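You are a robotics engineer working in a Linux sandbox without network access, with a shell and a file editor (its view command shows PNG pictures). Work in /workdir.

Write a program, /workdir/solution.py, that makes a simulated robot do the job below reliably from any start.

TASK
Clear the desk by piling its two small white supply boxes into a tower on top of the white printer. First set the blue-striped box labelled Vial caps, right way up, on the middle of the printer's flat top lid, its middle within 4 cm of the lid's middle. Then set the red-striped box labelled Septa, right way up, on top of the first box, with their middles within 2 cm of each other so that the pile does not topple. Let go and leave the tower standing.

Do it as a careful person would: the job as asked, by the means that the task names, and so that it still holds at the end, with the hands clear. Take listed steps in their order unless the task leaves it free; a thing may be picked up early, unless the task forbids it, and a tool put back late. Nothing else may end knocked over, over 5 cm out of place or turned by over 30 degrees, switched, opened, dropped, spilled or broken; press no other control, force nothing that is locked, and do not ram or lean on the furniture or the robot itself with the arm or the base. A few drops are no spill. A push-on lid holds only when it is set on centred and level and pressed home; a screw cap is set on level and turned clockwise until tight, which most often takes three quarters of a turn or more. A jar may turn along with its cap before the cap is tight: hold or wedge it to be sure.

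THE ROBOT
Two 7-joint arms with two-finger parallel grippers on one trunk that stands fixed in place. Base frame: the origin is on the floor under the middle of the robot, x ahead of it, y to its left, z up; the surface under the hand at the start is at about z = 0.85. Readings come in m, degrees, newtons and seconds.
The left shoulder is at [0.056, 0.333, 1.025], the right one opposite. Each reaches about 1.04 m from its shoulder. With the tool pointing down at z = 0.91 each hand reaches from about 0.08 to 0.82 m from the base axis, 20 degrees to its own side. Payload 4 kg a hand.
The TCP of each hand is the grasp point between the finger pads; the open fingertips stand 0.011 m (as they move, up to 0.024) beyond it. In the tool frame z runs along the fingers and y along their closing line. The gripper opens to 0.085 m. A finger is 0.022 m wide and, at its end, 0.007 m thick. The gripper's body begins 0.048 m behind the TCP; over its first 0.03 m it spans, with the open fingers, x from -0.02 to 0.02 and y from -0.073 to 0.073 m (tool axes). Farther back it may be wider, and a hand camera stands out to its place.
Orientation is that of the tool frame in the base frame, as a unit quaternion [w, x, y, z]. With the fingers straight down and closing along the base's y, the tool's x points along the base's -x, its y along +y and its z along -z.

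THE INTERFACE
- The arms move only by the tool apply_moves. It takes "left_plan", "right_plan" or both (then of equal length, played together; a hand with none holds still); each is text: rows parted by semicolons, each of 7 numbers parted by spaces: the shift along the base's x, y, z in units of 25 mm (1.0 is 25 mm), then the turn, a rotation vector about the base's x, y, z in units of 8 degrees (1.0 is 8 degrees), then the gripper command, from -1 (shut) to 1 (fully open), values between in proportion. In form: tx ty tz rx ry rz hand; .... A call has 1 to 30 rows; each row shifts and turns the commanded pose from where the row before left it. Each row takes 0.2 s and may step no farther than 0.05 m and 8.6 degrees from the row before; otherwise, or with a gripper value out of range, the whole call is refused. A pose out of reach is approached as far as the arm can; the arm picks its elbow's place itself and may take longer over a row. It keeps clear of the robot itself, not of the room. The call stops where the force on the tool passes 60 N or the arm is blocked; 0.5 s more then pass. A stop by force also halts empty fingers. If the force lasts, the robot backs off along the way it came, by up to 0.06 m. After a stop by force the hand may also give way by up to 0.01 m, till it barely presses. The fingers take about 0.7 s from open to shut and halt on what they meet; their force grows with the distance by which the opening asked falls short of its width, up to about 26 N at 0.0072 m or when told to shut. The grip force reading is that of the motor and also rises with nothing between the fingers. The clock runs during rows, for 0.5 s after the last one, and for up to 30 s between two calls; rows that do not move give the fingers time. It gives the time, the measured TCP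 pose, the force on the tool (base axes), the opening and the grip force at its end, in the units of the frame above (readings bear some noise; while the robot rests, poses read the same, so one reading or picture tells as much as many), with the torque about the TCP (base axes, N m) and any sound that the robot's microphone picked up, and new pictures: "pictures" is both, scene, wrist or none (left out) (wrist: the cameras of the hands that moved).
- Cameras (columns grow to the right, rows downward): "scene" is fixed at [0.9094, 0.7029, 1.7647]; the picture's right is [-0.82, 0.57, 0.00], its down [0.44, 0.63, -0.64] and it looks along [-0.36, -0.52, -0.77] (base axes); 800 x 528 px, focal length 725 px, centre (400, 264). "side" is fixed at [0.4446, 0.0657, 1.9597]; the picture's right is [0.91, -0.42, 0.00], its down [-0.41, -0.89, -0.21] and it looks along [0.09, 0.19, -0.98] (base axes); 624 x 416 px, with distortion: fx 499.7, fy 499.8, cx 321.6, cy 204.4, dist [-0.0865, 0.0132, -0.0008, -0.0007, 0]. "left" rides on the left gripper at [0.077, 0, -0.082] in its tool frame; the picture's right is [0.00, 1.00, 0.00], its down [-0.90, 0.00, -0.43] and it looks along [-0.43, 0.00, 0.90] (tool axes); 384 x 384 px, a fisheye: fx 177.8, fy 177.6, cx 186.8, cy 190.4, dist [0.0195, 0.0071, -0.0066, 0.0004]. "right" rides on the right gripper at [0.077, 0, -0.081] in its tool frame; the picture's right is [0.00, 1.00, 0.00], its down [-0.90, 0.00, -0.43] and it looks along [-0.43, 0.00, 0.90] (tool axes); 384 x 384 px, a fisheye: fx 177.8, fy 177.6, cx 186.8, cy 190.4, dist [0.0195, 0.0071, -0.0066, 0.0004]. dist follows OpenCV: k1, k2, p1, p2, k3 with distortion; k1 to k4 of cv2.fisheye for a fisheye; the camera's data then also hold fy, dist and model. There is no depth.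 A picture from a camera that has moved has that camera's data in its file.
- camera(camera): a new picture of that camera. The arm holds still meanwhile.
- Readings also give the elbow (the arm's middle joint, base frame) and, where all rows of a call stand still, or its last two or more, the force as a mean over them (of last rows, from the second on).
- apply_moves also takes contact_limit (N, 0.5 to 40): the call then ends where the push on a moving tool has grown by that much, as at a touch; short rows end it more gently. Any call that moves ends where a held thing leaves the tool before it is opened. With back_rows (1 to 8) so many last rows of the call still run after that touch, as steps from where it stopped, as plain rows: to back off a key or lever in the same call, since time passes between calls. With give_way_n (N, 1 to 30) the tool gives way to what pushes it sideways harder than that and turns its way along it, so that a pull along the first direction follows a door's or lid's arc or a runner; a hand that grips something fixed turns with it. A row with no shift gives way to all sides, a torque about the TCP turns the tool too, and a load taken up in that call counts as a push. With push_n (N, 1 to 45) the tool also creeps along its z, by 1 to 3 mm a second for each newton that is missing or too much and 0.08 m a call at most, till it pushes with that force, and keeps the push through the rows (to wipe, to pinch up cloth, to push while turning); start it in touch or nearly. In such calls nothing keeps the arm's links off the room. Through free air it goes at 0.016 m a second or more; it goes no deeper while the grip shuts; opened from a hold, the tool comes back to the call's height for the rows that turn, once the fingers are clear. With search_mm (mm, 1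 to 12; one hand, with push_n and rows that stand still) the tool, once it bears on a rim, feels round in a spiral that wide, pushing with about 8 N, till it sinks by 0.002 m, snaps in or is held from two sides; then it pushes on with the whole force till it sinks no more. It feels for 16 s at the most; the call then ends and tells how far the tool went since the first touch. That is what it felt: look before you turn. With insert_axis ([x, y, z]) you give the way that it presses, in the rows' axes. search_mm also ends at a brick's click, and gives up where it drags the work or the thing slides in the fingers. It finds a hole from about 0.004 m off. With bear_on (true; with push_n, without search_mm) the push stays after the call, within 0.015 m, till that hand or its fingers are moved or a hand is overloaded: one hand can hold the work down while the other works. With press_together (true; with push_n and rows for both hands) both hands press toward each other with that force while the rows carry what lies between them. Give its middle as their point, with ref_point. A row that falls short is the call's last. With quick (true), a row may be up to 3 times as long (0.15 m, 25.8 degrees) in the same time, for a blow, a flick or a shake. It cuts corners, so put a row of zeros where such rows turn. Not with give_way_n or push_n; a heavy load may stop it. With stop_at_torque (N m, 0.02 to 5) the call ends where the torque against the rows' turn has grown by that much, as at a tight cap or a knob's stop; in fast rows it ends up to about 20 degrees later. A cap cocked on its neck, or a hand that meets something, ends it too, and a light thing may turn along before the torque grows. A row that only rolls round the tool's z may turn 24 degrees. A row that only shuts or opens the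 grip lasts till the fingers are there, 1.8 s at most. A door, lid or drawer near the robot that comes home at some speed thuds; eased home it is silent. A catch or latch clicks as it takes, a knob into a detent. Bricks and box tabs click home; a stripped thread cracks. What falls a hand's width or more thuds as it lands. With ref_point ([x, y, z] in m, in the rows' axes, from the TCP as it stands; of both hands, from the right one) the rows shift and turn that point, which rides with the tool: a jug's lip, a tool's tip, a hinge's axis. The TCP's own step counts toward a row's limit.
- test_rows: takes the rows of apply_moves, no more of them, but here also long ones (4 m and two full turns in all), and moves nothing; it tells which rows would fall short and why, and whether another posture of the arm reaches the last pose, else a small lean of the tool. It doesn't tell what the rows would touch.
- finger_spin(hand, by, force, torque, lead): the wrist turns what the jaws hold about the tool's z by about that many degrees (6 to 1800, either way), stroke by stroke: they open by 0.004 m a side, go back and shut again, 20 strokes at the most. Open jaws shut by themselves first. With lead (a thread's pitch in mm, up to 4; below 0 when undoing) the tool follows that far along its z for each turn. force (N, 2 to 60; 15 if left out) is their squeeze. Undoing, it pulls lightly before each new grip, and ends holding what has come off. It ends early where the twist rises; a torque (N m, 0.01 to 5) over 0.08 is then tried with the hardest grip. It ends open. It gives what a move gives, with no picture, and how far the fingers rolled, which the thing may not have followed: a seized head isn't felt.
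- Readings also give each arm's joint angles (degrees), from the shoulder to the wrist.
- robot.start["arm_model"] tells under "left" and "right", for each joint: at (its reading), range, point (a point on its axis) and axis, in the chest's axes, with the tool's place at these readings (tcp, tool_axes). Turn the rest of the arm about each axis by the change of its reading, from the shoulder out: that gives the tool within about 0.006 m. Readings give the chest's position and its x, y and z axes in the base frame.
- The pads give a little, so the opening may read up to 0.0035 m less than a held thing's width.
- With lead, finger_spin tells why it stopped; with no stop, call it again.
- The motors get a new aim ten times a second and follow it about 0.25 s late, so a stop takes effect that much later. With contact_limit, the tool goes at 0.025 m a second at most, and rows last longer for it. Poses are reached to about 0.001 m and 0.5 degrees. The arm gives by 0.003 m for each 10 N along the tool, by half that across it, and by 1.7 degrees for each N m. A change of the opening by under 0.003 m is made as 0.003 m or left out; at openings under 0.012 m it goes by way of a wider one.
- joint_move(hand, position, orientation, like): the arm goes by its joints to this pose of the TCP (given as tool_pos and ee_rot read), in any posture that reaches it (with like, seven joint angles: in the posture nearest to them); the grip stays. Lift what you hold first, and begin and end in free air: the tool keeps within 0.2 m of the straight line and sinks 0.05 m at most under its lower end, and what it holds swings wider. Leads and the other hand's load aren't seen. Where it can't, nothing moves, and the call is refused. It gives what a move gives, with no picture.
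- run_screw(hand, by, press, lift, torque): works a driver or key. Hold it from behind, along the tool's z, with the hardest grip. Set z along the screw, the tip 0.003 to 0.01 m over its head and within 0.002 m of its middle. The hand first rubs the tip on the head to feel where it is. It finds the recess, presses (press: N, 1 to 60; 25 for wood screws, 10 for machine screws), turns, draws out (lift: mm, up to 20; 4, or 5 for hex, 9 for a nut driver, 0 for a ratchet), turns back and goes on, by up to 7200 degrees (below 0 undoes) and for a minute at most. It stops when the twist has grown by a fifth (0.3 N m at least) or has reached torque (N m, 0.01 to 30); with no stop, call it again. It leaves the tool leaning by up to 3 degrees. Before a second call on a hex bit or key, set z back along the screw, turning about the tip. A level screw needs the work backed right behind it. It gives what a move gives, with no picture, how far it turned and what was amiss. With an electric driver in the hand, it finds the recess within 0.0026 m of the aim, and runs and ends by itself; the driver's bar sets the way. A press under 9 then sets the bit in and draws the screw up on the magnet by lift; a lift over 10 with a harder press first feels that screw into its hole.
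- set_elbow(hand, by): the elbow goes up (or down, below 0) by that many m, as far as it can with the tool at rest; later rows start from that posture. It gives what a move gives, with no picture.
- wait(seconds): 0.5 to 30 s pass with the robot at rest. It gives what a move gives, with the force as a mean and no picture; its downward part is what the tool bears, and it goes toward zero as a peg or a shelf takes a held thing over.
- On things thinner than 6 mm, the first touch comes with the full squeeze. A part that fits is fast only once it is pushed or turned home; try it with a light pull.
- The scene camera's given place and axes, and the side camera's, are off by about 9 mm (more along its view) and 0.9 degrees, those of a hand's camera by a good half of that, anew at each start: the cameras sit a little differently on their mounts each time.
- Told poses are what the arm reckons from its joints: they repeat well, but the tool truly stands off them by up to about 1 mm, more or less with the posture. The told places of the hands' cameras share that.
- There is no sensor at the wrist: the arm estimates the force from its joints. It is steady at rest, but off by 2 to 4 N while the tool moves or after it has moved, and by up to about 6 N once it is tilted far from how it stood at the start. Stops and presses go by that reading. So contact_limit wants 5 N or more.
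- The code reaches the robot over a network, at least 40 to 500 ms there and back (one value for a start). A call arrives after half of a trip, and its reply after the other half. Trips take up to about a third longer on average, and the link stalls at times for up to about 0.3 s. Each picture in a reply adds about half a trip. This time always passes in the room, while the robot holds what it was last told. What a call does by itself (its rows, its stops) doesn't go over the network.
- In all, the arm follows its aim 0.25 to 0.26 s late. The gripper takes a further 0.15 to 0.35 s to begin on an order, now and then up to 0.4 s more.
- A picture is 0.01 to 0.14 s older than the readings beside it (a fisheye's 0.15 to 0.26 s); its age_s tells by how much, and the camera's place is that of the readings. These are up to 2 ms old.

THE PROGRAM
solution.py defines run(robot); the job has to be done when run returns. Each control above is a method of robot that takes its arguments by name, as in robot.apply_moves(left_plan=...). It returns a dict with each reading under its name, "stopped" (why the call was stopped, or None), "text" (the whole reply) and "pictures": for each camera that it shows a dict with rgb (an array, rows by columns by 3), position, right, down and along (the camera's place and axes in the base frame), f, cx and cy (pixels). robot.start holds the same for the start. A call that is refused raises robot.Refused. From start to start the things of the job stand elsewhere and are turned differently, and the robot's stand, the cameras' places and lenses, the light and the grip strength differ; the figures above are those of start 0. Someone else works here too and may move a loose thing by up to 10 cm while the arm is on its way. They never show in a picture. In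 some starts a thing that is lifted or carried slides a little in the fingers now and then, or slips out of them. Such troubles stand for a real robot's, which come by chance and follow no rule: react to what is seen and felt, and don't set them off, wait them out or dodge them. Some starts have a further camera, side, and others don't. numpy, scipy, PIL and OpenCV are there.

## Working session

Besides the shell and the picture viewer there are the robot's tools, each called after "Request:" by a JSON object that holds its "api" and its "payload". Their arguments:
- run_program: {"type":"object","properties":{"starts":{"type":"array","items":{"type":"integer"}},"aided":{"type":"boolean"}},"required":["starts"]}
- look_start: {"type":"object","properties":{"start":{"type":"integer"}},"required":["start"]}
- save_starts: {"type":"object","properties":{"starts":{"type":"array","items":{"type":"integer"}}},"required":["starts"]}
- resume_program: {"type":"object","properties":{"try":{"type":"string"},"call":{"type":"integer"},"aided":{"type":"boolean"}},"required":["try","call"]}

Start 0 reads:
clock: 0.0
left_tool_pos: [0.3019, 0.4519, 1.1883]
left_ee_rot: [0.0, 0.0, 1.0, 0.0]
left_force: [0.0, 0.0, 0.0]
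left_ft_torque: [0.0, 0.0, 0.0]
left_width: 0.0853
left_grasp_force: 0.0
left_joint angles: [-53.7, -5.2, -23.1, 84.8, -2.0, 99.9, -149.6]
left_elbow: [0.0309, 0.301, 1.4439]
right_tool_pos: [0.4593, 0.0216, 1.1878]
right_ee_rot: [-0.001, 0.001, 1.0, 0.0]
right_force: [0.0, 0.0, 0.0]
right_ft_torque: [0.0, 0.0, 0.0]
right_width: 0.0853
right_grasp_force: 0.1
right_joint angles: [41.3, 36.0, 0.2, 29.2, -0.1, 114.9, 138.7]
right_elbow: [0.249, -0.1709, 1.3652]
chest position: [-0.0001, 0.0001, 1.0248]
chest axes: [[1.0, -0.0002, 0.0], [0.0002, 1.0, 0.0], [0.0, 0.0, 1.0]]
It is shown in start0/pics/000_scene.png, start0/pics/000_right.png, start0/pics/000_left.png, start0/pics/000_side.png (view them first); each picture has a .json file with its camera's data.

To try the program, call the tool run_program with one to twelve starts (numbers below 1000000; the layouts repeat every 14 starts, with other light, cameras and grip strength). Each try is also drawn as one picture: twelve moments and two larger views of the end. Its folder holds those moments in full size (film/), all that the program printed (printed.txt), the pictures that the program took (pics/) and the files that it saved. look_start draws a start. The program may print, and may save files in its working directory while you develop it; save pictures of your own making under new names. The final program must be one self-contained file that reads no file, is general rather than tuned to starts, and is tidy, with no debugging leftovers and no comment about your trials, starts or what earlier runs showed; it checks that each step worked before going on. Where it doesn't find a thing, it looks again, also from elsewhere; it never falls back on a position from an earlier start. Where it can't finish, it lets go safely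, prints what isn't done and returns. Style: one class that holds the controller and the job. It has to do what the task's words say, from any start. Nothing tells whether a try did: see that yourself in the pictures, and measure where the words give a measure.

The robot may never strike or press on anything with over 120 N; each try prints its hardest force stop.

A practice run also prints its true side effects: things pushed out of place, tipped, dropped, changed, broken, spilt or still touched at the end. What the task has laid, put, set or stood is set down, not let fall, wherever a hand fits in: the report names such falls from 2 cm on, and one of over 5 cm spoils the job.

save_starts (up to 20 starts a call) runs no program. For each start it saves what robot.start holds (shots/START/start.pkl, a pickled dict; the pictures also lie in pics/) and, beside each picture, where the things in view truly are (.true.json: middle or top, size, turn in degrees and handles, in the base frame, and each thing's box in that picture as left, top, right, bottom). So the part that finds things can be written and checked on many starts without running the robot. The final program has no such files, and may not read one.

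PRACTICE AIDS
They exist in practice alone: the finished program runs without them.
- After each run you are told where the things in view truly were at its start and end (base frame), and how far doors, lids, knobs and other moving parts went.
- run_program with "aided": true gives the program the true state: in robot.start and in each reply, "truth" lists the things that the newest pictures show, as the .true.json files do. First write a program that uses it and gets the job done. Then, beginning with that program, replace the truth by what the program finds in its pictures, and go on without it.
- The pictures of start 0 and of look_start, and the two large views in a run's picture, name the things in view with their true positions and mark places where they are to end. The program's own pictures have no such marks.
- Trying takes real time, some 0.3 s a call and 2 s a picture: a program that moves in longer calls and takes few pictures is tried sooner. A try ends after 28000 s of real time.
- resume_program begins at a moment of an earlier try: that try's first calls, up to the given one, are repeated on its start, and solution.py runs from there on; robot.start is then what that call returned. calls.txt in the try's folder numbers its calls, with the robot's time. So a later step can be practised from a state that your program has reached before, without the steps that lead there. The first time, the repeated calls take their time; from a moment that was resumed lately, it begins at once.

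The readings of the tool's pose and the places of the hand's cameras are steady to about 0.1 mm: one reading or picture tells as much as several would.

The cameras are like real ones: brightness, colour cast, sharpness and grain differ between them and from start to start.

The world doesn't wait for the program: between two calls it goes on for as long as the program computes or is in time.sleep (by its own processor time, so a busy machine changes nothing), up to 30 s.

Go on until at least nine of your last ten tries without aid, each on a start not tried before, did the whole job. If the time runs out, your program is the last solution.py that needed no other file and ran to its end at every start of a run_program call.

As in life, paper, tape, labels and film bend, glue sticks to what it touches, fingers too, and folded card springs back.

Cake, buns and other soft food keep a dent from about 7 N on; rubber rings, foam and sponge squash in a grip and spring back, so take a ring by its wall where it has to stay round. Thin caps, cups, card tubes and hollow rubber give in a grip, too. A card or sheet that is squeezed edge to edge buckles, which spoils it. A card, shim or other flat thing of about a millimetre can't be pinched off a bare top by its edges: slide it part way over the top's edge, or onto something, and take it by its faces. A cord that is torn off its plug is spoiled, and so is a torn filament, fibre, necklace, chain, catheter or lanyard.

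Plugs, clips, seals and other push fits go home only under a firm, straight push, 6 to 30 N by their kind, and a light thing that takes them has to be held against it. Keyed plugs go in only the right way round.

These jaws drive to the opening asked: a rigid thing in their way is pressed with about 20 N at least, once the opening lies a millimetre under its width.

```bash
cd /workdir; ls -laR . | head -50; cat start0/pics/*.json
```

```text
.:
total 16
drwxr-xr-x  4 agent agent 4096 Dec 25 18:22 .
drwxr-xr-x 22 root  root  4096 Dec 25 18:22 ..
drwxr-xr-x  2 agent agent 4096 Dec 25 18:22 pics
drwxr-xr-x  3 agent agent 4096 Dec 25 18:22 start0

./pics:
total 8
drwxr-xr-x 2 agent agent 4096 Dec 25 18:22 .
drwxr-xr-x 4 agent agent 4096 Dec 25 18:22 ..

./start0:
total 12
drwxr-xr-x 3 agent agent 4096 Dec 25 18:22 .
drwxr-xr-x 4 agent agent 4096 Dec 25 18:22 ..
drwxr-xr-x 2 agent agent 4096 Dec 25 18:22 pics

./start0/pics:
total 1412
drwxr-xr-x 2 agent agent   4096 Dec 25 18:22 .
drwxr-xr-x 3 agent agent   4096 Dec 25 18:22 ..
-rw-r--r-- 1 agent agent    271 Jan  1  1970 000_left.json
-rw-r--r-- 1 agent agent 219887 Jan  1  1970 000_left.png
-rw-r--r-- 1 agent agent    270 Jan  1  1970 000_right.json
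-rw-r--r-- 1 agent agent 193575 Jan  1  1970 000_right.png
-rw-r--r-- 1 agent agent    195 Jan  1  1970 000_scene.json
-rw-r--r-- 1 agent agent 633324 Jan  1  1970 000_scene.png
-rw-r--r-- 1 agent agent    278 Jan  1  1970 000_side.json
-rw-r--r-- 1 agent agent 367982 Jan  1  1970 000_side.png
{"position": [0.2249, 0.4516, 1.2692], "right": [0.0004, 1.0, 0.0007], "down": [0.9027, -0.0007, 0.4303], "along": [0.4303, 0.0004, -0.9027], "f": 177.8, "cx": 186.8, "cy": 190.4, "fy": 177.6, "dist": [0.0195, 0.0071, -0.0066, 0.0004], "model": "fisheye", "age_s": 0.166}{"position": [0.3836, 0.0214, 1.2694], "right": [0.0016, 1.0, 0.0001], "down": [0.903, -0.0014, 0.4295], "along": [0.4295, -0.0006, -0.903], "f": 177.8, "cx": 186.8, "cy": 190.4, "fy": 177.6, "dist": [0.0195, 0.0071, -0.0066, 0.0004], "model": "fisheye", "age_s": 0.206}{"position": [0.9094, 0.7029, 1.7647], "right": [-0.8218, 0.5697, 0.0], "down": [0.4387, 0.6328, -0.638], "along": [-0.3635, -0.5244, -0.77], "f": 725.3, "cx": 400.0, "cy": 264.0, "age_s": 0.126}{"position": [0.4446, 0.0657, 1.9597], "right": [0.9087, -0.4175, 0.0], "down": [-0.4079, -0.8877, -0.2136], "along": [0.0892, 0.1941, -0.9769], "f": 499.7, "cx": 321.6, "cy": 204.4, "fy": 499.8, "dist": [-0.0865, 0.0132, -0.0008, -0.0007, 0], "model": "radial", "age_s": 0.121}
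```

View /workdir/start0/pics/000_scene.png

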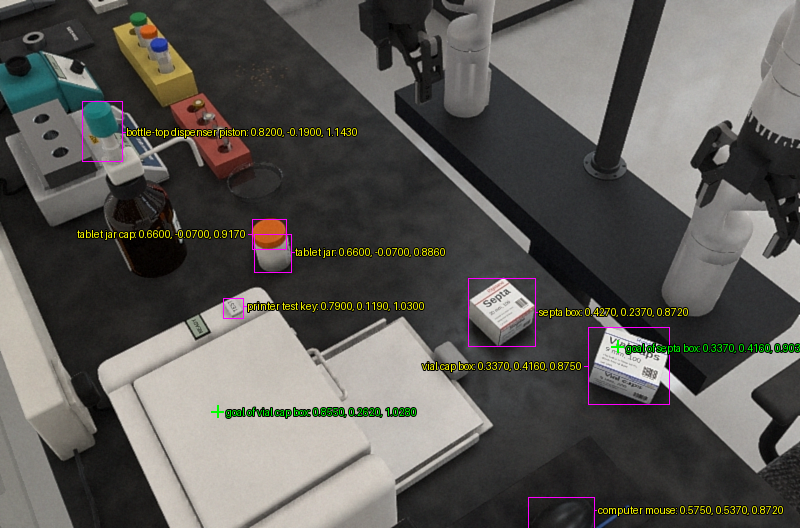

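View /workdir/start0/pics/000_side.png

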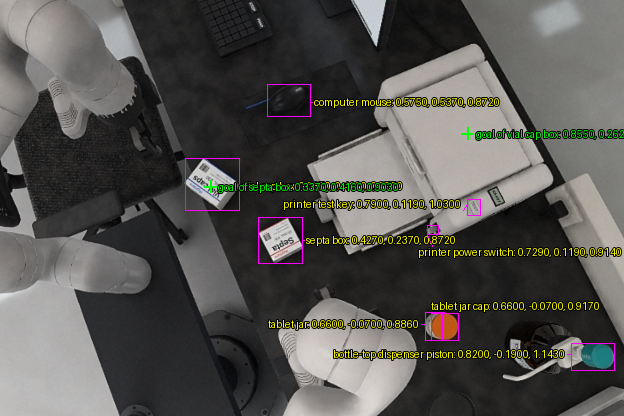

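View /workdir/start0/pics/000_left.png

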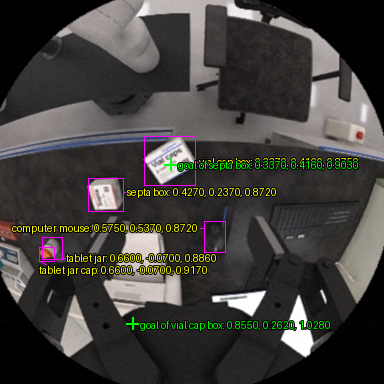

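View /workdir/start0/pics/000_right.png

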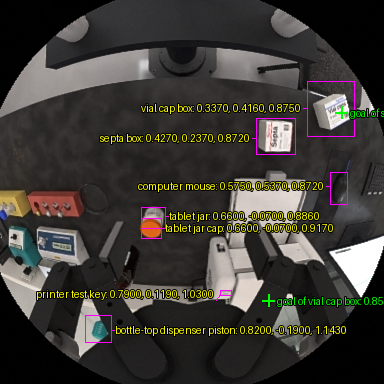

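Request:
{"api": "save_starts", "payload": {"starts": [0,1,2,3,4,5,6,7,8,9,10,11,12,13,14,15,16,17,18,19]}}

```text
shots/0: start.pkl, pics/000_scene.true.json, pics/000_right.true.json, pics/000_left.true.json, pics/000_side.true.json
shots/1: start.pkl, pics/000_scene.true.json, pics/000_right.true.json, pics/000_left.true.json, pics/000_side.true.json
shots/2: start.pkl, pics/000_scene.true.json, pics/000_right.true.json, pics/000_left.true.json, pics/000_side.true.json
shots/3: start.pkl, pics/000_scene.true.json, pics/000_right.true.json, pics/000_left.true.json, pics/000_side.true.json
shots/4: start.pkl, pics/000_scene.true.json, pics/000_right.true.json, pics/000_left.true.json, pics/000_side.true.json
shots/5: start.pkl, pics/000_scene.true.json, pics/000_right.true.json, pics/000_left.true.json, pics/000_side.true.json
shots/6: start.pkl, pics/000_scene.true.json, pics/000_right.true.json, pics/000_left.true.json, pics/000_side.true.json
shots/7: start.pkl, pics/000_scene.true.json, pics/000_right.true.json, pics/000_left.true.json, pics/000_side.true.json
shots/8: start.pkl, pics/000_scene.true.json, pics/000_right.true.json, pics/000_left.true.json, pics/000_side.true.json
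shots/9: start.pkl, pics/000_scene.true.json, pics/000_right.true.json, pics/000_left.true.json, pics/000_side.true.json
shots/10: start.pkl, pics/000_scene.true.json, pics/000_right.true.json, pics/000_left.true.json, pics/000_side.true.json
shots/11: start.pkl, pics/000_scene.true.json, pics/000_right.true.json, pics/000_left.true.json, pics/000_side.true.json
shots/12: start.pkl, pics/000_scene.true.json, pics/000_right.true.json, pics/000_left.true.json, pics/000_side.true.json
shots/13: start.pkl, pics/000_scene.true.json, pics/000_right.true.json, pics/000_left.true.json, pics/000_side.true.json
shots/14: start.pkl, pics/000_scene.true.json, pics/000_right.true.json, pics/000_left.true.json, pics/000_side.true.json
shots/15: start.pkl, pics/000_scene.true.json, pics/000_right.true.json, pics/000_left.true.json, pics/000_side.true.json
shots/16: start.pkl, pics/000_scene.true.json, pics/000_right.true.json, pics/000_left.true.json, pics/000_side.true.json
shots/17: start.pkl, pics/000_scene.true.json, pics/000_right.true.json, pics/000_left.true.json, pics/000_side.true.json
shots/18: start.pkl, pics/000_scene.true.json, pics/000_right.true.json, pics/000_left.true.json, pics/000_side.true.json
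shots/19: start.pkl, pics/000_scene.true.json, pics/000_right.true.json, pics/000_left.true.json, pics/000_side.true.json
```

```bash
cd /workdir; ls shots/0 shots/0/pics; cat shots/0/pics/000_scene.true.json; echo; cat shots/0/pics/000_side.true.json; python3 -c "
import pickle
d=pickle.load(open('shots/0/start.pkl','rb'))
for k,v in d.items():
    if k=='pictures':
        for c,p in v.items(): print(c,{a:(b if a!='rgb' else b.shape) for a,b in p.items()})
    else: print(k,':',v)
"; nproc; python3 -c "import cv2,scipy,numpy;print(cv2.__version__,scipy.__version__,numpy.__version__)"; python3 --version
```

```text
shots/0:
pics
start.pkl

shots/0/pics:
000_left.json
000_left.png
000_left.true.json
000_right.json
000_right.png
000_right.true.json
000_scene.json
000_scene.png
000_scene.true.json
000_side.json
000_side.png
000_side.true.json
{"time_s": 0.0, "things": [{"name": "vial cap box", "centre": [0.337, 0.416, 0.875], "size": [0.09, 0.07, 0.05], "yaw": 120.0, "tilt": 0, "foot_top_z": [0.85, 0.9], "box": [588, 327, 669, 404]}, {"name": "printer top", "top": [0.855, 0.262, 1.028], "size": [0.3, 0.22], "yaw": -90.0}, {"name": "septa box", "centre": [0.427, 0.237, 0.872], "size": [0.07, 0.07, 0.045], "yaw": -176.0, "tilt": 0, "foot_top_z": [0.85, 0.895], "box": [468, 278, 535, 346]}, {"name": "tablet jar cap", "centre": [0.66, -0.07, 0.917], "size": [0.052, 0.052, 0.016], "yaw": -85.0, "tilt": 0, "foot_top_z": [0.909, 0.925], "box": [252, 219, 286, 249]}, {"name": "tablet jar", "centre": [0.66, -0.07, 0.886], "size": [0.054, 0.054, 0.072], "yaw": -85.0, "tilt": 0, "foot_top_z": [0.85, 0.922], "box": [254, 234, 291, 272]}, {"name": "printer test key", "centre": [0.79, 0.119, 1.03], "handles": [[0.79, 0.119, 1.033]], "moves": "slides", "axis": [0.0, 0.0, -1.0], "now":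 -0.0, "shut_open": [0.0, 0.002], "box": [223, 298, 243, 318]}, {"name": "printer power switch", "centre": [0.729, 0.119, 0.914], "handles": [[0.721, 0.119, 0.916]], "moves": "turns", "axis": [0.0, 1.0, 0.0], "pivot": [0.74, 0.119, 0.91], "now": 36.0, "shut_open": [0.0, 36.0]}, {"name": "bottle-top dispenser piston", "centre": [0.82, -0.19, 1.143], "handles": [[0.82, -0.19, 1.165]], "moves": "slides", "axis": [0.0, 0.0, -1.0], "now": -0.0, "shut_open": [0.0, 0.02], "box": [82, 101, 122, 161]}, {"name": "computer mouse", "centre": [0.575, 0.537, 0.872], "size": [0.062, 0.112, 0.038], "yaw": -85.0, "tilt": 0, "foot_top_z": [0.853, 0.891], "box": [528, 497, 594, 528]}]}
{"time_s": 0.0, "things": [{"name": "vial cap box", "centre": [0.337, 0.416, 0.875], "size": [0.09, 0.07, 0.05], "yaw": 120.0, "tilt": 0, "foot_top_z": [0.85, 0.9], "box": [185, 158, 239, 210]}, {"name": "printer top", "top": [0.855, 0.262, 1.028], "size": [0.3, 0.22], "yaw": -90.0}, {"name": "septa box", "centre": [0.427, 0.237, 0.872], "size": [0.07, 0.07, 0.045], "yaw": -176.0, "tilt": 0, "foot_top_z": [0.85, 0.895], "box": [258, 217, 302, 263]}, {"name": "tablet jar cap", "centre": [0.66, -0.07, 0.917], "size": [0.052, 0.052, 0.016], "yaw": -85.0, "tilt": 0, "foot_top_z": [0.909, 0.925], "box": [431, 313, 458, 340]}, {"name": "tablet jar", "centre": [0.66, -0.07, 0.886], "size": [0.054, 0.054, 0.072], "yaw": -85.0, "tilt": 0, "foot_top_z": [0.85, 0.922], "box": [425, 312, 442, 340]}, {"name": "printer test key", "centre": [0.79, 0.119, 1.03], "handles": [[0.79, 0.119, 1.033]], "moves": "slides", "axis": [0.0, 0.0, -1.0], "now": -0.0, "shut_open": [0.0, 0.002], "box": [467, 199, 480, 215]}, {"name": "printer power switch", "centre": [0.729, 0.119, 0.914], "handles": [[0.721, 0.119, 0.916]], "moves": "turns",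 "axis": [0.0, 1.0, 0.0], "pivot": [0.74, 0.119, 0.91], "now": 36.0, "shut_open": [0.0, 36.0], "box": [427, 225, 438, 234]}, {"name": "bottle-top dispenser piston", "centre": [0.82, -0.19, 1.143], "handles": [[0.82, -0.19, 1.165]], "moves": "slides", "axis": [0.0, 0.0, -1.0], "now": -0.0, "shut_open": [0.0, 0.02], "box": [571, 343, 614, 370]}, {"name": "computer mouse", "centre": [0.575, 0.537, 0.872], "size": [0.062, 0.112, 0.038], "yaw": -85.0, "tilt": 0, "foot_top_z": [0.853, 0.891], "box": [267, 84, 310, 116]}]}stopped : None
text : clock: 0.0
left_tool_pos: [0.3019, 0.4519, 1.1883]
left_ee_rot: [0.0, 0.0, 1.0, 0.0]
left_force: [0.0, 0.0, 0.0]
left_ft_torque: [0.0, 0.0, 0.0]
left_width: 0.0853
left_grasp_force: 0.0
left_joint angles: [-53.7, -5.2, -23.1, 84.8, -2.0, 99.9, -149.6]
left_elbow: [0.0309, 0.301, 1.4439]
right_tool_pos: [0.4593, 0.0216, 1.1878]
right_ee_rot: [-0.001, 0.001, 1.0, 0.0]
right_force: [0.0, 0.0, 0.0]
right_ft_torque: [0.0, 0.0, 0.0]
right_width: 0.0853
right_grasp_force: 0.1
right_joint angles: [41.3, 36.0, 0.2, 29.2, -0.1, 114.9, 138.7]
right_elbow: [0.249, -0.1709, 1.3652]
chest position: [-0.0001, 0.0001, 1.0248]
chest axes: [[1.0, -0.0002, 0.0], [0.0002, 1.0, 0.0], [0.0, 0.0, 1.0]]
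clock : 0.0
left_tool_pos : [0.3019, 0.4519, 1.1883]
left_ee_rot : [0.0, 0.0, 1.0, 0.0]
left_force : [0.0, 0.0, 0.0]
left_ft_torque : [0.0, 0.0, 0.0]
left_width : 0.0853
left_grasp_force : 0.0
left_joint angles : [-53.7, -5.2, -23.1, 84.8, -2.0, 99.9, -149.6]
left_elbow : [0.0309, 0.301, 1.4439]
right_tool_pos : [0.4593, 0.0216, 1.1878]
right_ee_rot : [-0.001, 0.001, 1.0, 0.0]
right_force : [0.0, 0.0, 0.0]
right_ft_torque : [0.0, 0.0, 0.0]
right_width : 0.0853
right_grasp_force : 0.1
right_joint angles : [41.3, 36.0, 0.2, 29.2, -0.1, 114.9, 138.7]
right_elbow : [0.249, -0.1709, 1.3652]
chest position : [-0.0001, 0.0001, 1.0248]
chest axes : [[1.0, -0.0002, 0.0], [0.0002, 1.0, 0.0], [0.0, 0.0, 1.0]]
scene {'position': array([0.9094, 0.7029, 1.7647]), 'right': array([-0.8218,  0.5697,  0.    ]), 'down': array([ 0.4387,  0.6328, -0.638 ]), 'along': array([-0.3635, -0.5244, -0.77  ]), 'f': 725.3, 'cx': 400.0, 'cy': 264.0, 'age_s': 0.126, 'rgb': (528, 800, 3)}
right {'position': array([0.3836, 0.0214, 1.2694]), 'right': array([1.6e-03, 1.0e+00, 1.0e-04]), 'down': array([ 0.903 , -0.0014,  0.4295]), 'along': array([ 4.295e-01, -6.000e-04, -9.030e-01]), 'f': 177.8, 'cx': 186.8, 'cy': 190.4, 'fy': 177.6, 'dist': array([ 0.0195,  0.0071, -0.0066,  0.0004]), 'model': 'fisheye', 'age_s': 0.206, 'rgb': (384, 384, 3)}
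left {'position': array([0.2249, 0.4516, 1.2692]), 'right': array([4.e-04, 1.e+00, 7.e-04]), 'down': array([ 9.027e-01, -7.000e-04,  4.303e-01]), 'along': array([ 4.303e-01,  4.000e-04, -9.027e-01]), 'f': 177.8, 'cx': 186.8, 'cy': 190.4, 'fy': 177.6, 'dist': array([ 0.0195,  0.0071, -0.0066,  0.0004]), 'model': 'fisheye', 'age_s': 0.166, 'rgb': (384, 384, 3)}
side {'position': array([0.4446, 0.0657, 1.9597]), 'right': array([ 0.9087, -0.4175,  0.    ]), 'down': array([-0.4079, -0.8877, -0.2136]), 'along': array([ 0.0892,  0.1941, -0.9769]), 'f': 499.7, 'cx': 321.6, 'cy': 204.4, 'fy': 499.8, 'dist': array([-0.0865,  0.0132, -0.0008, -0.0007,  0.    ]), 'model': 'radial', 'age_s': 0.121, 'rgb': (416, 624, 3)}
arm_model : {'left': {'at': [-53.75, -5.18, -23.07, 84.84, -2.04, 99.92, -149.59], 'range': [[-175.0, 175.0], [-126.0, 126.0], [-175.0, 175.0], [2.0, 145.0], [-175.0, 175.0], [-117.0, 117.0], [-175.0, 175.0]], 'point': [[0.06, 0.33, -0.1284], [0.0557, 0.3332, 0.0], [0.0393, 0.3216, 0.2095], [0.0313, 0.3009, 0.4188], [0.2117, 0.3993, 0.4545], [0.3018, 0.452, 0.4728], [0.3018, 0.4519, 0.3053]], 'axis': [[0.0, 0.0, -1.0], [-0.8064, 0.5914, 0.0], [-0.0533, -0.0727, 0.9959], [-0.5111, 0.8588, 0.0354], [0.8496, 0.4985, 0.1723], [-0.5061, 0.8625, 0.0004], [-0.0002, 0.0003, -1.0]], 'slides': [False, False, False, False, False, False, False], 'tcp': [0.3018, 0.4519, 0.1633], 'tool_axes': [[-1.0, 0.0001, 0.0002], [0.0001, 1.0, 0.0003], [-0.0002, 0.0003, -1.0]]}, 'right': {'at': [41.29, 35.97, 0.17, 29.2, -0.13, 114.89, 138.73], 'range': [[-175.0, 175.0], [-126.0, 126.0], [-175.0, 175.0], [2.0, 145.0], [-175.0, 175.0], [-117.0, 117.0], [-175.0, 175.0]], 'point': [[0.06, -0.33, -0.1284], [0.0635, -0.334, 0.0], [0.1606, -0.2573, 0.1703], [0.2493, -0.171, 0.3405], [0.3874, -0.0416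, 0.4281], [0.4596, 0.0219, 0.4725], [0.4593, 0.0219, 0.3051]], 'axis': [[0.0, 0.0, 1.0], [-0.6598, 0.7514, 0.0], [-0.4413, -0.3875, -0.8093], [-0.6581, 0.753, -0.0017], [-0.6829, -0.5978, -0.42], [-0.6588, 0.7523, 0.0003], [0.001, 0.0004, 1.0]], 'slides': [False, False, False, False, False, False, False], 'tcp': [0.4592, 0.0219, 0.163], 'tool_axes': [[-1.0, 0.0011, 0.001], [0.0011, 1.0, -0.0004], [-0.001, -0.0004, -1.0]]}}
2
4.12.0 1.16.1 2.3.5
Python 3.13.15
```

```bash
cd /workdir; cat > dev_list.py <<'E'
import pickle, json, glob, sys, numpy as np
for s in map(int, sys.argv[1:]):
    d=pickle.load(open(f'shots/{s}/start.pkl','rb'))
    T={}
    for f in glob.glob(f'shots/{s}/pics/*.true.json'):
        for t in json.load(open(f))['things']: T[t['name']]=t
    print(s, list(d['pictures']), 'L',d['left_tool_pos'],d['left_ee_rot'],'R',d['right_tool_pos'],d['right_ee_rot'], 'chest', d['chest position'])
    for n in ['vial cap box','septa box','printer top']:
        t=T.get(n)
        print('    ',n, t and (t.get('centre',t.get('top')),t['size'],t['yaw']))
    print('     others', [(n,t.get('centre')) for n,t in T.items() if n not in ['vial cap box','septa box','printer top']])
    p=d['pictures']['scene']; print('     scene',p['position'],p['along'],p['f'],p['rgb'].shape)
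E
python3 dev_list.py $(seq 0 19)
```

```text
0 ['scene', 'right', 'left', 'side'] L [0.3019, 0.4519, 1.1883] [0.0, 0.0, 1.0, 0.0] R [0.4593, 0.0216, 1.1878] [-0.001, 0.001, 1.0, 0.0] chest [-0.0001, 0.0001, 1.0248]
     vial cap box ([0.337, 0.416, 0.875], [0.09, 0.07, 0.05], 120.0)
     septa box ([0.427, 0.237, 0.872], [0.07, 0.07, 0.045], -176.0)
     printer top ([0.855, 0.262, 1.028], [0.3, 0.22], -90.0)
     others [('tablet jar cap', [0.66, -0.07, 0.917]), ('tablet jar', [0.66, -0.07, 0.886]), ('printer test key', [0.79, 0.119, 1.03]), ('printer power switch', [0.729, 0.119, 0.914]), ('bottle-top dispenser piston', [0.82, -0.19, 1.143]), ('computer mouse', [0.575, 0.537, 0.872])]
     scene [0.9094 0.7029 1.7647] [-0.3635 -0.5244 -0.77  ] 725.3 (528, 800, 3)
1 ['scene', 'right', 'left', 'side'] L [0.3689, 0.3989, 1.188] [0.0, 0.0, 1.0, 0.0] R [0.3713, 0.0595, 1.2098] [0.0, 0.0, 1.0, 0.0] chest [-0.0001, 0.0002, 1.0249]
     vial cap box ([0.399, 0.543, 0.875], [0.09, 0.07, 0.05], -176.0)
     septa box ([0.424, 0.262, 0.872], [0.07, 0.07, 0.045], -68.0)
     printer top ([0.905, 0.312, 1.028], [0.3, 0.22], -90.0)
     others []
     scene [0.9191 0.8255 1.7518] [-0.3343 -0.6057 -0.7221] 715.2 (528, 800, 3)
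2 ['scene', 'right', 'left', 'side'] L [0.2531, 0.3838, 1.2394] [-0.001, 0.0, 1.0, 0.0] R [0.3728, 0.0472, 1.1876] [0.0, -0.001, 1.0, 0.0] chest [0.0, -0.0, 1.0247]
     vial cap box ([0.299, 0.588, 0.875], [0.09, 0.07, 0.05], 58.0)
     septa box ([0.326, 0.283, 0.872], [0.07, 0.07, 0.045], 158.0)
     printer top ([0.805, 0.362, 1.028], [0.3, 0.22], -90.0)
     others [('tablet jar cap', [0.61, 0.03, 0.917]), ('tablet jar', [0.61, 0.03, 0.886]), ('bottle-top dispenser piston', [0.77, -0.09, 1.143]), ('counting dish', [0.555, -0.15, 0.859]), ('printer test key', [0.74, 0.219, 1.03]), ('printer power switch', [0.679, 0.219, 0.914])]
     scene [0.7366 1.0331 1.6179] [-0.2372 -0.7504 -0.617 ] 725.3 (528, 800, 3)
3 ['scene', 'right', 'left', 'side'] L [0.3625, 0.4046, 1.1874] [-0.002, 0.001, 1.0, -0.001] R [0.4568, 0.045, 1.1872] [0.002, 0.0, 1.0, 0.002] chest [0.0001, 0.0, 1.0247]
     vial cap box ([0.359, 0.431, 0.875], [0.09, 0.07, 0.05], -177.0)
     septa box ([0.434, 0.186, 0.872], [0.07, 0.07, 0.045], -101.0)
     printer top ([0.855, 0.262, 1.028], [0.3, 0.22], -90.0)
     others [('tablet jar cap', [0.66, -0.07, 0.917]), ('printer test key', [0.79, 0.119, 1.03]), ('tablet jar', [0.66, -0.07, 0.886]), ('printer power switch', [0.729, 0.119, 0.914]), ('computer mouse', [0.575, 0.537, 0.872]), ('mouse mat', [0.595, 0.52, 0.851]), ('bottle-top dispenser piston', [0.82, -0.19, 1.143])]
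     scene [ 0.9351 -0.12    1.7966] [-0.385   0.3554 -0.8517] 542.1 (528, 800, 3)
4 ['scene', 'right', 'left', 'side'] L [0.3283, 0.3211, 1.2405] [-0.001, 0.001, 1.0, 0.001] R [0.3728, 0.0507, 1.1879] [0.0, 0.0, 1.0, 0.0] chest [0.0001, 0.0, 1.0248]
     vial cap box ([0.543, 0.391, 0.875], [0.09, 0.07, 0.05], -101.0)
     septa box ([0.491, 0.202, 0.872], [0.07, 0.07, 0.045], -83.0)
     printer top ([0.955, 0.262, 1.028], [0.3, 0.22], -90.0)
     others []
     scene [0.3744 0.9058 1.5811] [ 0.2583 -0.7647 -0.5904] 636.2 (528, 800, 3)
5 ['scene', 'right', 'left', 'side'] L [0.3894, 0.3795, 1.188] [0.0, 0.0, 1.0, -0.001] R [0.4574, 0.0466, 1.1871] [0.002, 0.001, 1.0, 0.003] chest [-0.0001, 0.0, 1.0249]
     vial cap box ([0.482, 0.344, 0.875], [0.09, 0.07, 0.05], -145.0)
     septa box ([0.427, 0.197, 0.872], [0.07, 0.07, 0.045], -180.0)
     printer top ([0.905, 0.262, 1.028], [0.3, 0.22], -90.0)
     others [('tablet jar cap', [0.71, -0.07, 0.917]), ('tablet jar', [0.71, -0.07, 0.886]), ('printer test key', [0.84, 0.119, 1.03]), ('computer mouse', [0.625, 0.537, 0.872]), ('printer power switch', [0.779, 0.119, 0.914]), ('mouse mat', [0.645, 0.52, 0.851])]
     scene [0.5935 0.8932 1.661 ] [ 0.0164 -0.7397 -0.6728] 725.3 (528, 800, 3)
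6 ['scene', 'right', 'left', 'side'] L [0.2879, 0.3586, 1.2432] [0.0, 0.0, 1.0, 0.0] R [0.4587, 0.0374, 1.1879] [0.0, 0.001, 1.0, 0.0] chest [-0.0, 0.0001, 1.0247]
     vial cap box ([0.482, 0.462, 0.875], [0.09, 0.07, 0.05], 155.0)
     septa box ([0.476, 0.277, 0.872], [0.07, 0.07, 0.045], 14.0)
     printer top ([0.955, 0.312, 1.028], [0.3, 0.22], -90.0)
     others [('tablet jar cap', [0.76, -0.02, 0.917]), ('tablet jar', [0.76, -0.02, 0.886])]
     scene [0.8543 0.7623 1.784 ] [-0.2281 -0.5607 -0.7959] 685.7 (528, 800, 3)
7 ['scene', 'right', 'left', 'side'] L [0.3609, 0.4061, 1.1876] [-0.001, -0.001, 1.0, 0.0] R [0.4593, 0.0233, 1.1882] [-0.001, 0.002, 1.0, 0.0] chest [0.0002, 0.0, 1.0248]
     vial cap box ([0.441, 0.461, 0.875], [0.09, 0.07, 0.05], 171.0)
     septa box ([0.386, 0.177, 0.872], [0.07, 0.07, 0.045], -140.0)
     printer top ([0.905, 0.262, 1.028], [0.3, 0.22], -90.0)
     others [('tablet jar cap', [0.71, -0.07, 0.917]), ('tablet jar', [0.71, -0.07, 0.886]), ('printer test key', [0.84, 0.119, 1.03]), ('printer power switch', [0.779, 0.119, 0.914]), ('computer mouse', [0.625, 0.537, 0.872])]
     scene [0.0663 0.8127 1.6031] [ 0.4494 -0.659  -0.6031] 561.3 (528, 800, 3)
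8 ['scene', 'right', 'left', 'side'] L [0.307, 0.4484, 1.1882] [0.0, 0.0, 1.0, 0.0] R [0.3702, 0.0663, 1.1882] [0.0, 0.0, 1.0, 0.001] chest [0.0, -0.0001, 1.0247]
     vial cap box ([0.419, 0.397, 0.875], [0.09, 0.07, 0.05], 28.0)
     septa box ([0.491, 0.208, 0.872], [0.07, 0.07, 0.045], 177.0)
     printer top ([0.905, 0.262, 1.028], [0.3, 0.22], -90.0)
     others []
     scene [0.9031 0.7708 1.7465] [-0.3201 -0.5915 -0.7401] 697.4 (528, 800, 3)
9 ['scene', 'right', 'left', 'side'] L [0.3258, 0.4347, 1.188] [0.0, 0.0, 1.0, 0.0] R [0.4599, 0.0105, 1.1881] [0.0, 0.0, 1.0, 0.0] chest [0.0001, 0.0001, 1.0247]
     vial cap box ([0.44, 0.367, 0.875], [0.09, 0.07, 0.05], -85.0)
     septa box ([0.443, 0.245, 0.872], [0.07, 0.07, 0.045], 82.0)
     printer top ([0.905, 0.262, 1.028], [0.3, 0.22], -90.0)
     others [('tablet jar cap', [0.71, -0.07, 0.917]), ('tablet jar', [0.71, -0.07, 0.886]), ('printer test key', [0.84, 0.119, 1.03]), ('printer power switch', [0.779, 0.119, 0.914])]
     scene [0.7723 0.8925 1.6113] [-0.1885 -0.7638 -0.6173] 699.0 (528, 800, 3)
10 ['scene', 'right', 'left', 'side'] L [0.3431, 0.4214, 1.1881] [0.0, 0.001, 1.0, -0.001] R [0.4596, 0.0108, 1.188] [0.0, 0.0, 1.0, 0.0] chest [-0.0, -0.0001, 1.0247]
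     vial cap box ([0.4, 0.506, 0.875], [0.09, 0.07, 0.05], 146.0)
     septa box ([0.511, 0.227, 0.872], [0.07, 0.07, 0.045], 103.0)
     printer top ([0.905, 0.262, 1.028], [0.3, 0.22], -90.0)
     others [('tablet jar cap', [0.71, -0.07, 0.917]), ('tablet jar', [0.71, -0.07, 0.886]), ('printer test key', [0.84, 0.119, 1.03]), ('printer power switch', [0.779, 0.119, 0.914]), ('computer mouse', [0.625, 0.537, 0.872])]
     scene [ 1.0214 -0.068   1.803 ] [-0.42    0.3132 -0.8517] 497.6 (528, 800, 3)
11 ['scene', 'right', 'left', 'side'] L [0.2685, 0.3734, 1.2393] [0.0, 0.0, 1.0, 0.0] R [0.3699, 0.07, 1.1885] [0.001, 0.0, 1.0, 0.001] chest [-0.0, 0.0001, 1.0248]
     vial cap box ([0.425, 0.331, 0.875], [0.09, 0.07, 0.05], -83.0)
     septa box ([0.434, 0.215, 0.872], [0.07, 0.07, 0.045], 139.0)
     printer top ([0.855, 0.262, 1.028], [0.3, 0.22], -90.0)
     others [('tablet jar cap', [0.66, -0.07, 0.917]), ('tablet jar', [0.66, -0.07, 0.886])]
     scene [ 0.6972 -0.2405  1.7872] [-0.1645  0.5601 -0.8119] 699.9 (528, 800, 3)
12 ['scene', 'right', 'left', 'side'] L [0.3613, 0.4059, 1.1881] [0.0, 0.0, 1.0, 0.0] R [0.4587, 0.0268, 1.1883] [0.0, 0.0, 1.0, 0.0] chest [-0.0001, 0.0001, 1.0248]
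     vial cap box ([0.427, 0.466, 0.875], [0.09, 0.07, 0.05], -111.0)
     septa box ([0.428, 0.281, 0.872], [0.07, 0.07, 0.045], 72.0)
     printer top ([0.905, 0.312, 1.028], [0.3, 0.22], -90.0)
     others [('tablet jar cap', [0.71, -0.02, 0.917]), ('tablet jar', [0.71, -0.02, 0.886]), ('printer test key', [0.84, 0.169, 1.03]), ('printer power switch', [0.779, 0.169, 0.914]), ('bottle-top dispenser piston', [0.87, -0.14, 1.143]), ('counting dish', [0.655, -0.2, 0.859])]
     scene [-0.0634  1.1206  2.2853] [ 0.3679 -0.5279 -0.7655] 725.3 (528, 800, 3)
13 ['scene', 'right', 'left', 'side'] L [0.3391, 0.4243, 1.1877] [0.0, 0.0, 1.0, -0.001] R [0.4596, 0.017, 1.188] [0.0, 0.0, 1.0, 0.0] chest [0.0001, -0.0001, 1.0249]
     vial cap box ([0.356, 0.44, 0.875], [0.09, 0.07, 0.05], 62.0)
     septa box ([0.42, 0.187, 0.872], [0.07, 0.07, 0.045], -9.0)
     printer top ([0.855, 0.262, 1.028], [0.3, 0.22], -90.0)
     others [('tablet jar cap', [0.66, -0.07, 0.917]), ('tablet jar', [0.66, -0.07, 0.886]), ('printer test key', [0.79, 0.119, 1.03]), ('printer power switch', [0.729, 0.119, 0.914]), ('computer mouse', [0.575, 0.537, 0.872]), ('bottle-top dispenser piston', [0.82, -0.19, 1.143]), ('mouse mat', [0.595, 0.52, 0.851])]
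     scene [-0.0753  0.7102  1.5137] [ 0.6494 -0.5347 -0.5407] 523.5 (528, 800, 3)
14 ['scene', 'right', 'left', 'side'] L [0.3589, 0.4081, 1.1884] [0.001, 0.001, 1.0, 0.0] R [0.3733, 0.0463, 1.1876] [0.0, 0.001, 1.0, 0.0] chest [-0.0, 0.0, 1.0249]
     vial cap box ([0.337, 0.416, 0.875], [0.09, 0.07, 0.05], 120.0)
     septa box ([0.427, 0.237, 0.872], [0.07, 0.07, 0.045], -176.0)
     printer top ([0.855, 0.262, 1.028], [0.3, 0.22], -90.0)
     others [('computer mouse', [0.575, 0.537, 0.872]), ('tablet jar cap', [0.66, -0.07, 0.917]), ('mouse mat', [0.595, 0.52, 0.851]), ('tablet jar', [0.66, -0.07, 0.886])]
     scene [0.9452 0.7776 1.7003] [-0.3745 -0.6196 -0.6898] 725.3 (528, 800, 3)
15 ['scene', 'right', 'left', 'side'] L [0.3339, 0.5083, 1.188] [0.0, 0.0, 1.0, 0.0] R [0.4565, 0.0498, 1.1871] [0.004, 0.001, 1.0, 0.003] chest [0.0001, -0.0, 1.0249]
     vial cap box ([0.399, 0.543, 0.875], [0.09, 0.07, 0.05], -176.0)
     septa box ([0.424, 0.262, 0.872], [0.07, 0.07, 0.045], -68.0)
     printer top ([0.905, 0.312, 1.028], [0.3, 0.22], -90.0)
     others [('tablet jar cap', [0.71, -0.02, 0.917]), ('tablet jar', [0.71, -0.02, 0.886]), ('printer test key', [0.84, 0.169, 1.03]), ('printer power switch', [0.779, 0.169, 0.914]), ('computer mouse', [0.625, 0.587, 0.872])]
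     scene [ 0.9913 -0.3604  2.0518] [-0.2923  0.535  -0.7927] 725.3 (528, 800, 3)
16 ['scene', 'right', 'left', 'side'] L [0.371, 0.3968, 1.1882] [0.0, 0.0, 1.0, 0.0] R [0.3736, 0.0435, 1.1883] [0.0, 0.0, 1.0, 0.0] chest [-0.0, -0.0001, 1.0247]
     vial cap box ([0.299, 0.588, 0.875], [0.09, 0.07, 0.05], 58.0)
     septa box ([0.326, 0.283, 0.872], [0.07, 0.07, 0.045], 158.0)
     printer top ([0.805, 0.362, 1.028], [0.3, 0.22], -90.0)
     others [('tablet jar cap', [0.61, 0.03, 0.917]), ('tablet jar', [0.61, 0.03, 0.886]), ('bottle-top dispenser piston', [0.77, -0.09, 1.143]), ('counting dish', [0.555, -0.15, 0.859]), ('computer mouse', [0.525, 0.637, 0.872]), ('printer test key', [0.74, 0.219, 1.03]), ('paper stack', [0.66, 0.362, 0.861]), ('mouse mat', [0.545, 0.62, 0.851]), ('printer power switch', [0.679, 0.219, 0.914])]
     scene [ 0.9228 -0.2905  1.5726] [-0.4348  0.6709 -0.6007] 725.3 (528, 800, 3)
17 ['scene', 'right', 'left', 'side'] L [0.2835, 0.3613, 1.2381] [0.0, 0.0, 1.0, 0.001] R [0.3761, 0.0084, 1.2356] [0.0, 0.0, 1.0, 0.001] chest [-0.0001, 0.0001, 1.0247]
     vial cap box ([0.359, 0.431, 0.875], [0.09, 0.07, 0.05], -177.0)
     septa box ([0.434, 0.186, 0.872], [0.07, 0.07, 0.045], -101.0)
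     printer top ([0.855, 0.262, 1.028], [0.3, 0.22], -90.0)
     others [('tablet jar cap', [0.66, -0.07, 0.917])]
     scene [0.537  0.9317 1.6295] [-0.0188 -0.7588 -0.6511] 680.3 (528, 800, 3)
18 ['scene', 'right', 'left', 'side'] L [0.3609, 0.4067, 1.1879] [0.0, 0.0, 1.0, 0.0] R [0.376, -0.0069, 1.23] [0.0, 0.0, 1.0, 0.0] chest [0.0001, 0.0, 1.0248]
     vial cap box ([0.543, 0.391, 0.875], [0.09, 0.07, 0.05], -101.0)
     septa box ([0.491, 0.202, 0.872], [0.07, 0.07, 0.045], -83.0)
     printer top ([0.955, 0.262, 1.028], [0.3, 0.22], -90.0)
     others []
     scene [ 0.8838 -0.2315  1.7935] [-0.268   0.5009 -0.823 ] 634.2 (528, 800, 3)
19 ['scene', 'right', 'left', 'side'] L [0.2877, 0.3586, 1.2484] [0.0, 0.002, 1.0, 0.001] R [0.4577, 0.0417, 1.1871] [0.001, 0.002, 1.0, 0.0] chest [-0.0001, 0.0, 1.0248]
     vial cap box ([0.482, 0.344, 0.875], [0.09, 0.07, 0.05], -145.0)
     septa box ([0.427, 0.197, 0.872], [0.07, 0.07, 0.045], -180.0)
     printer top ([0.905, 0.262, 1.028], [0.3, 0.22], -90.0)
     others [('tablet jar cap', [0.71, -0.07, 0.917]), ('tablet jar', [0.71, -0.07, 0.886]), ('printer test key', [0.84, 0.119, 1.03]), ('printer power switch', [0.779, 0.119, 0.914])]
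     scene [0.9374 0.6929 1.7551] [-0.3485 -0.5346 -0.7699] 715.1 (528, 800, 3)
```

```bash
cd /workdir; mkdir -p view; cat > dev_mont.py <<'E'
import pickle, sys, numpy as np, cv2
cam=sys.argv[1]; out=sys.argv[2]; cols=int(sys.argv[3]); W=int(sys.argv[4])
ims=[]
for s in map(int, sys.argv[5:]):
    d=pickle.load(open(f'shots/{s}/start.pkl','rb'))
    if cam not in d['pictures']: continue
    im=d['pictures'][cam]['rgb'][:,:,::-1].copy()
    H=W if cam in('left','right') else W*2//3
    im=cv2.resize(im,(W,H),interpolation=cv2.INTER_AREA)
    cv2.putText(im,str(s),(5,25),0,0.9,(0,255,255),2); ims.append(im)
while len(ims)%cols: ims.append(ims[0]*0)
cv2.imwrite(out,np.vstack([np.hstack(ims[i:i+cols]) for i in range(0,len(ims),cols)]))
E
python3 dev_mont.py scene view/scene_a.png 3 640 0 1 2 3 4 5 6 7 8;python3 dev_mont.py scene view/scene_b.png 3 640 9 10 11 12 13 14 15 16 17
```

```text
(no output)
```

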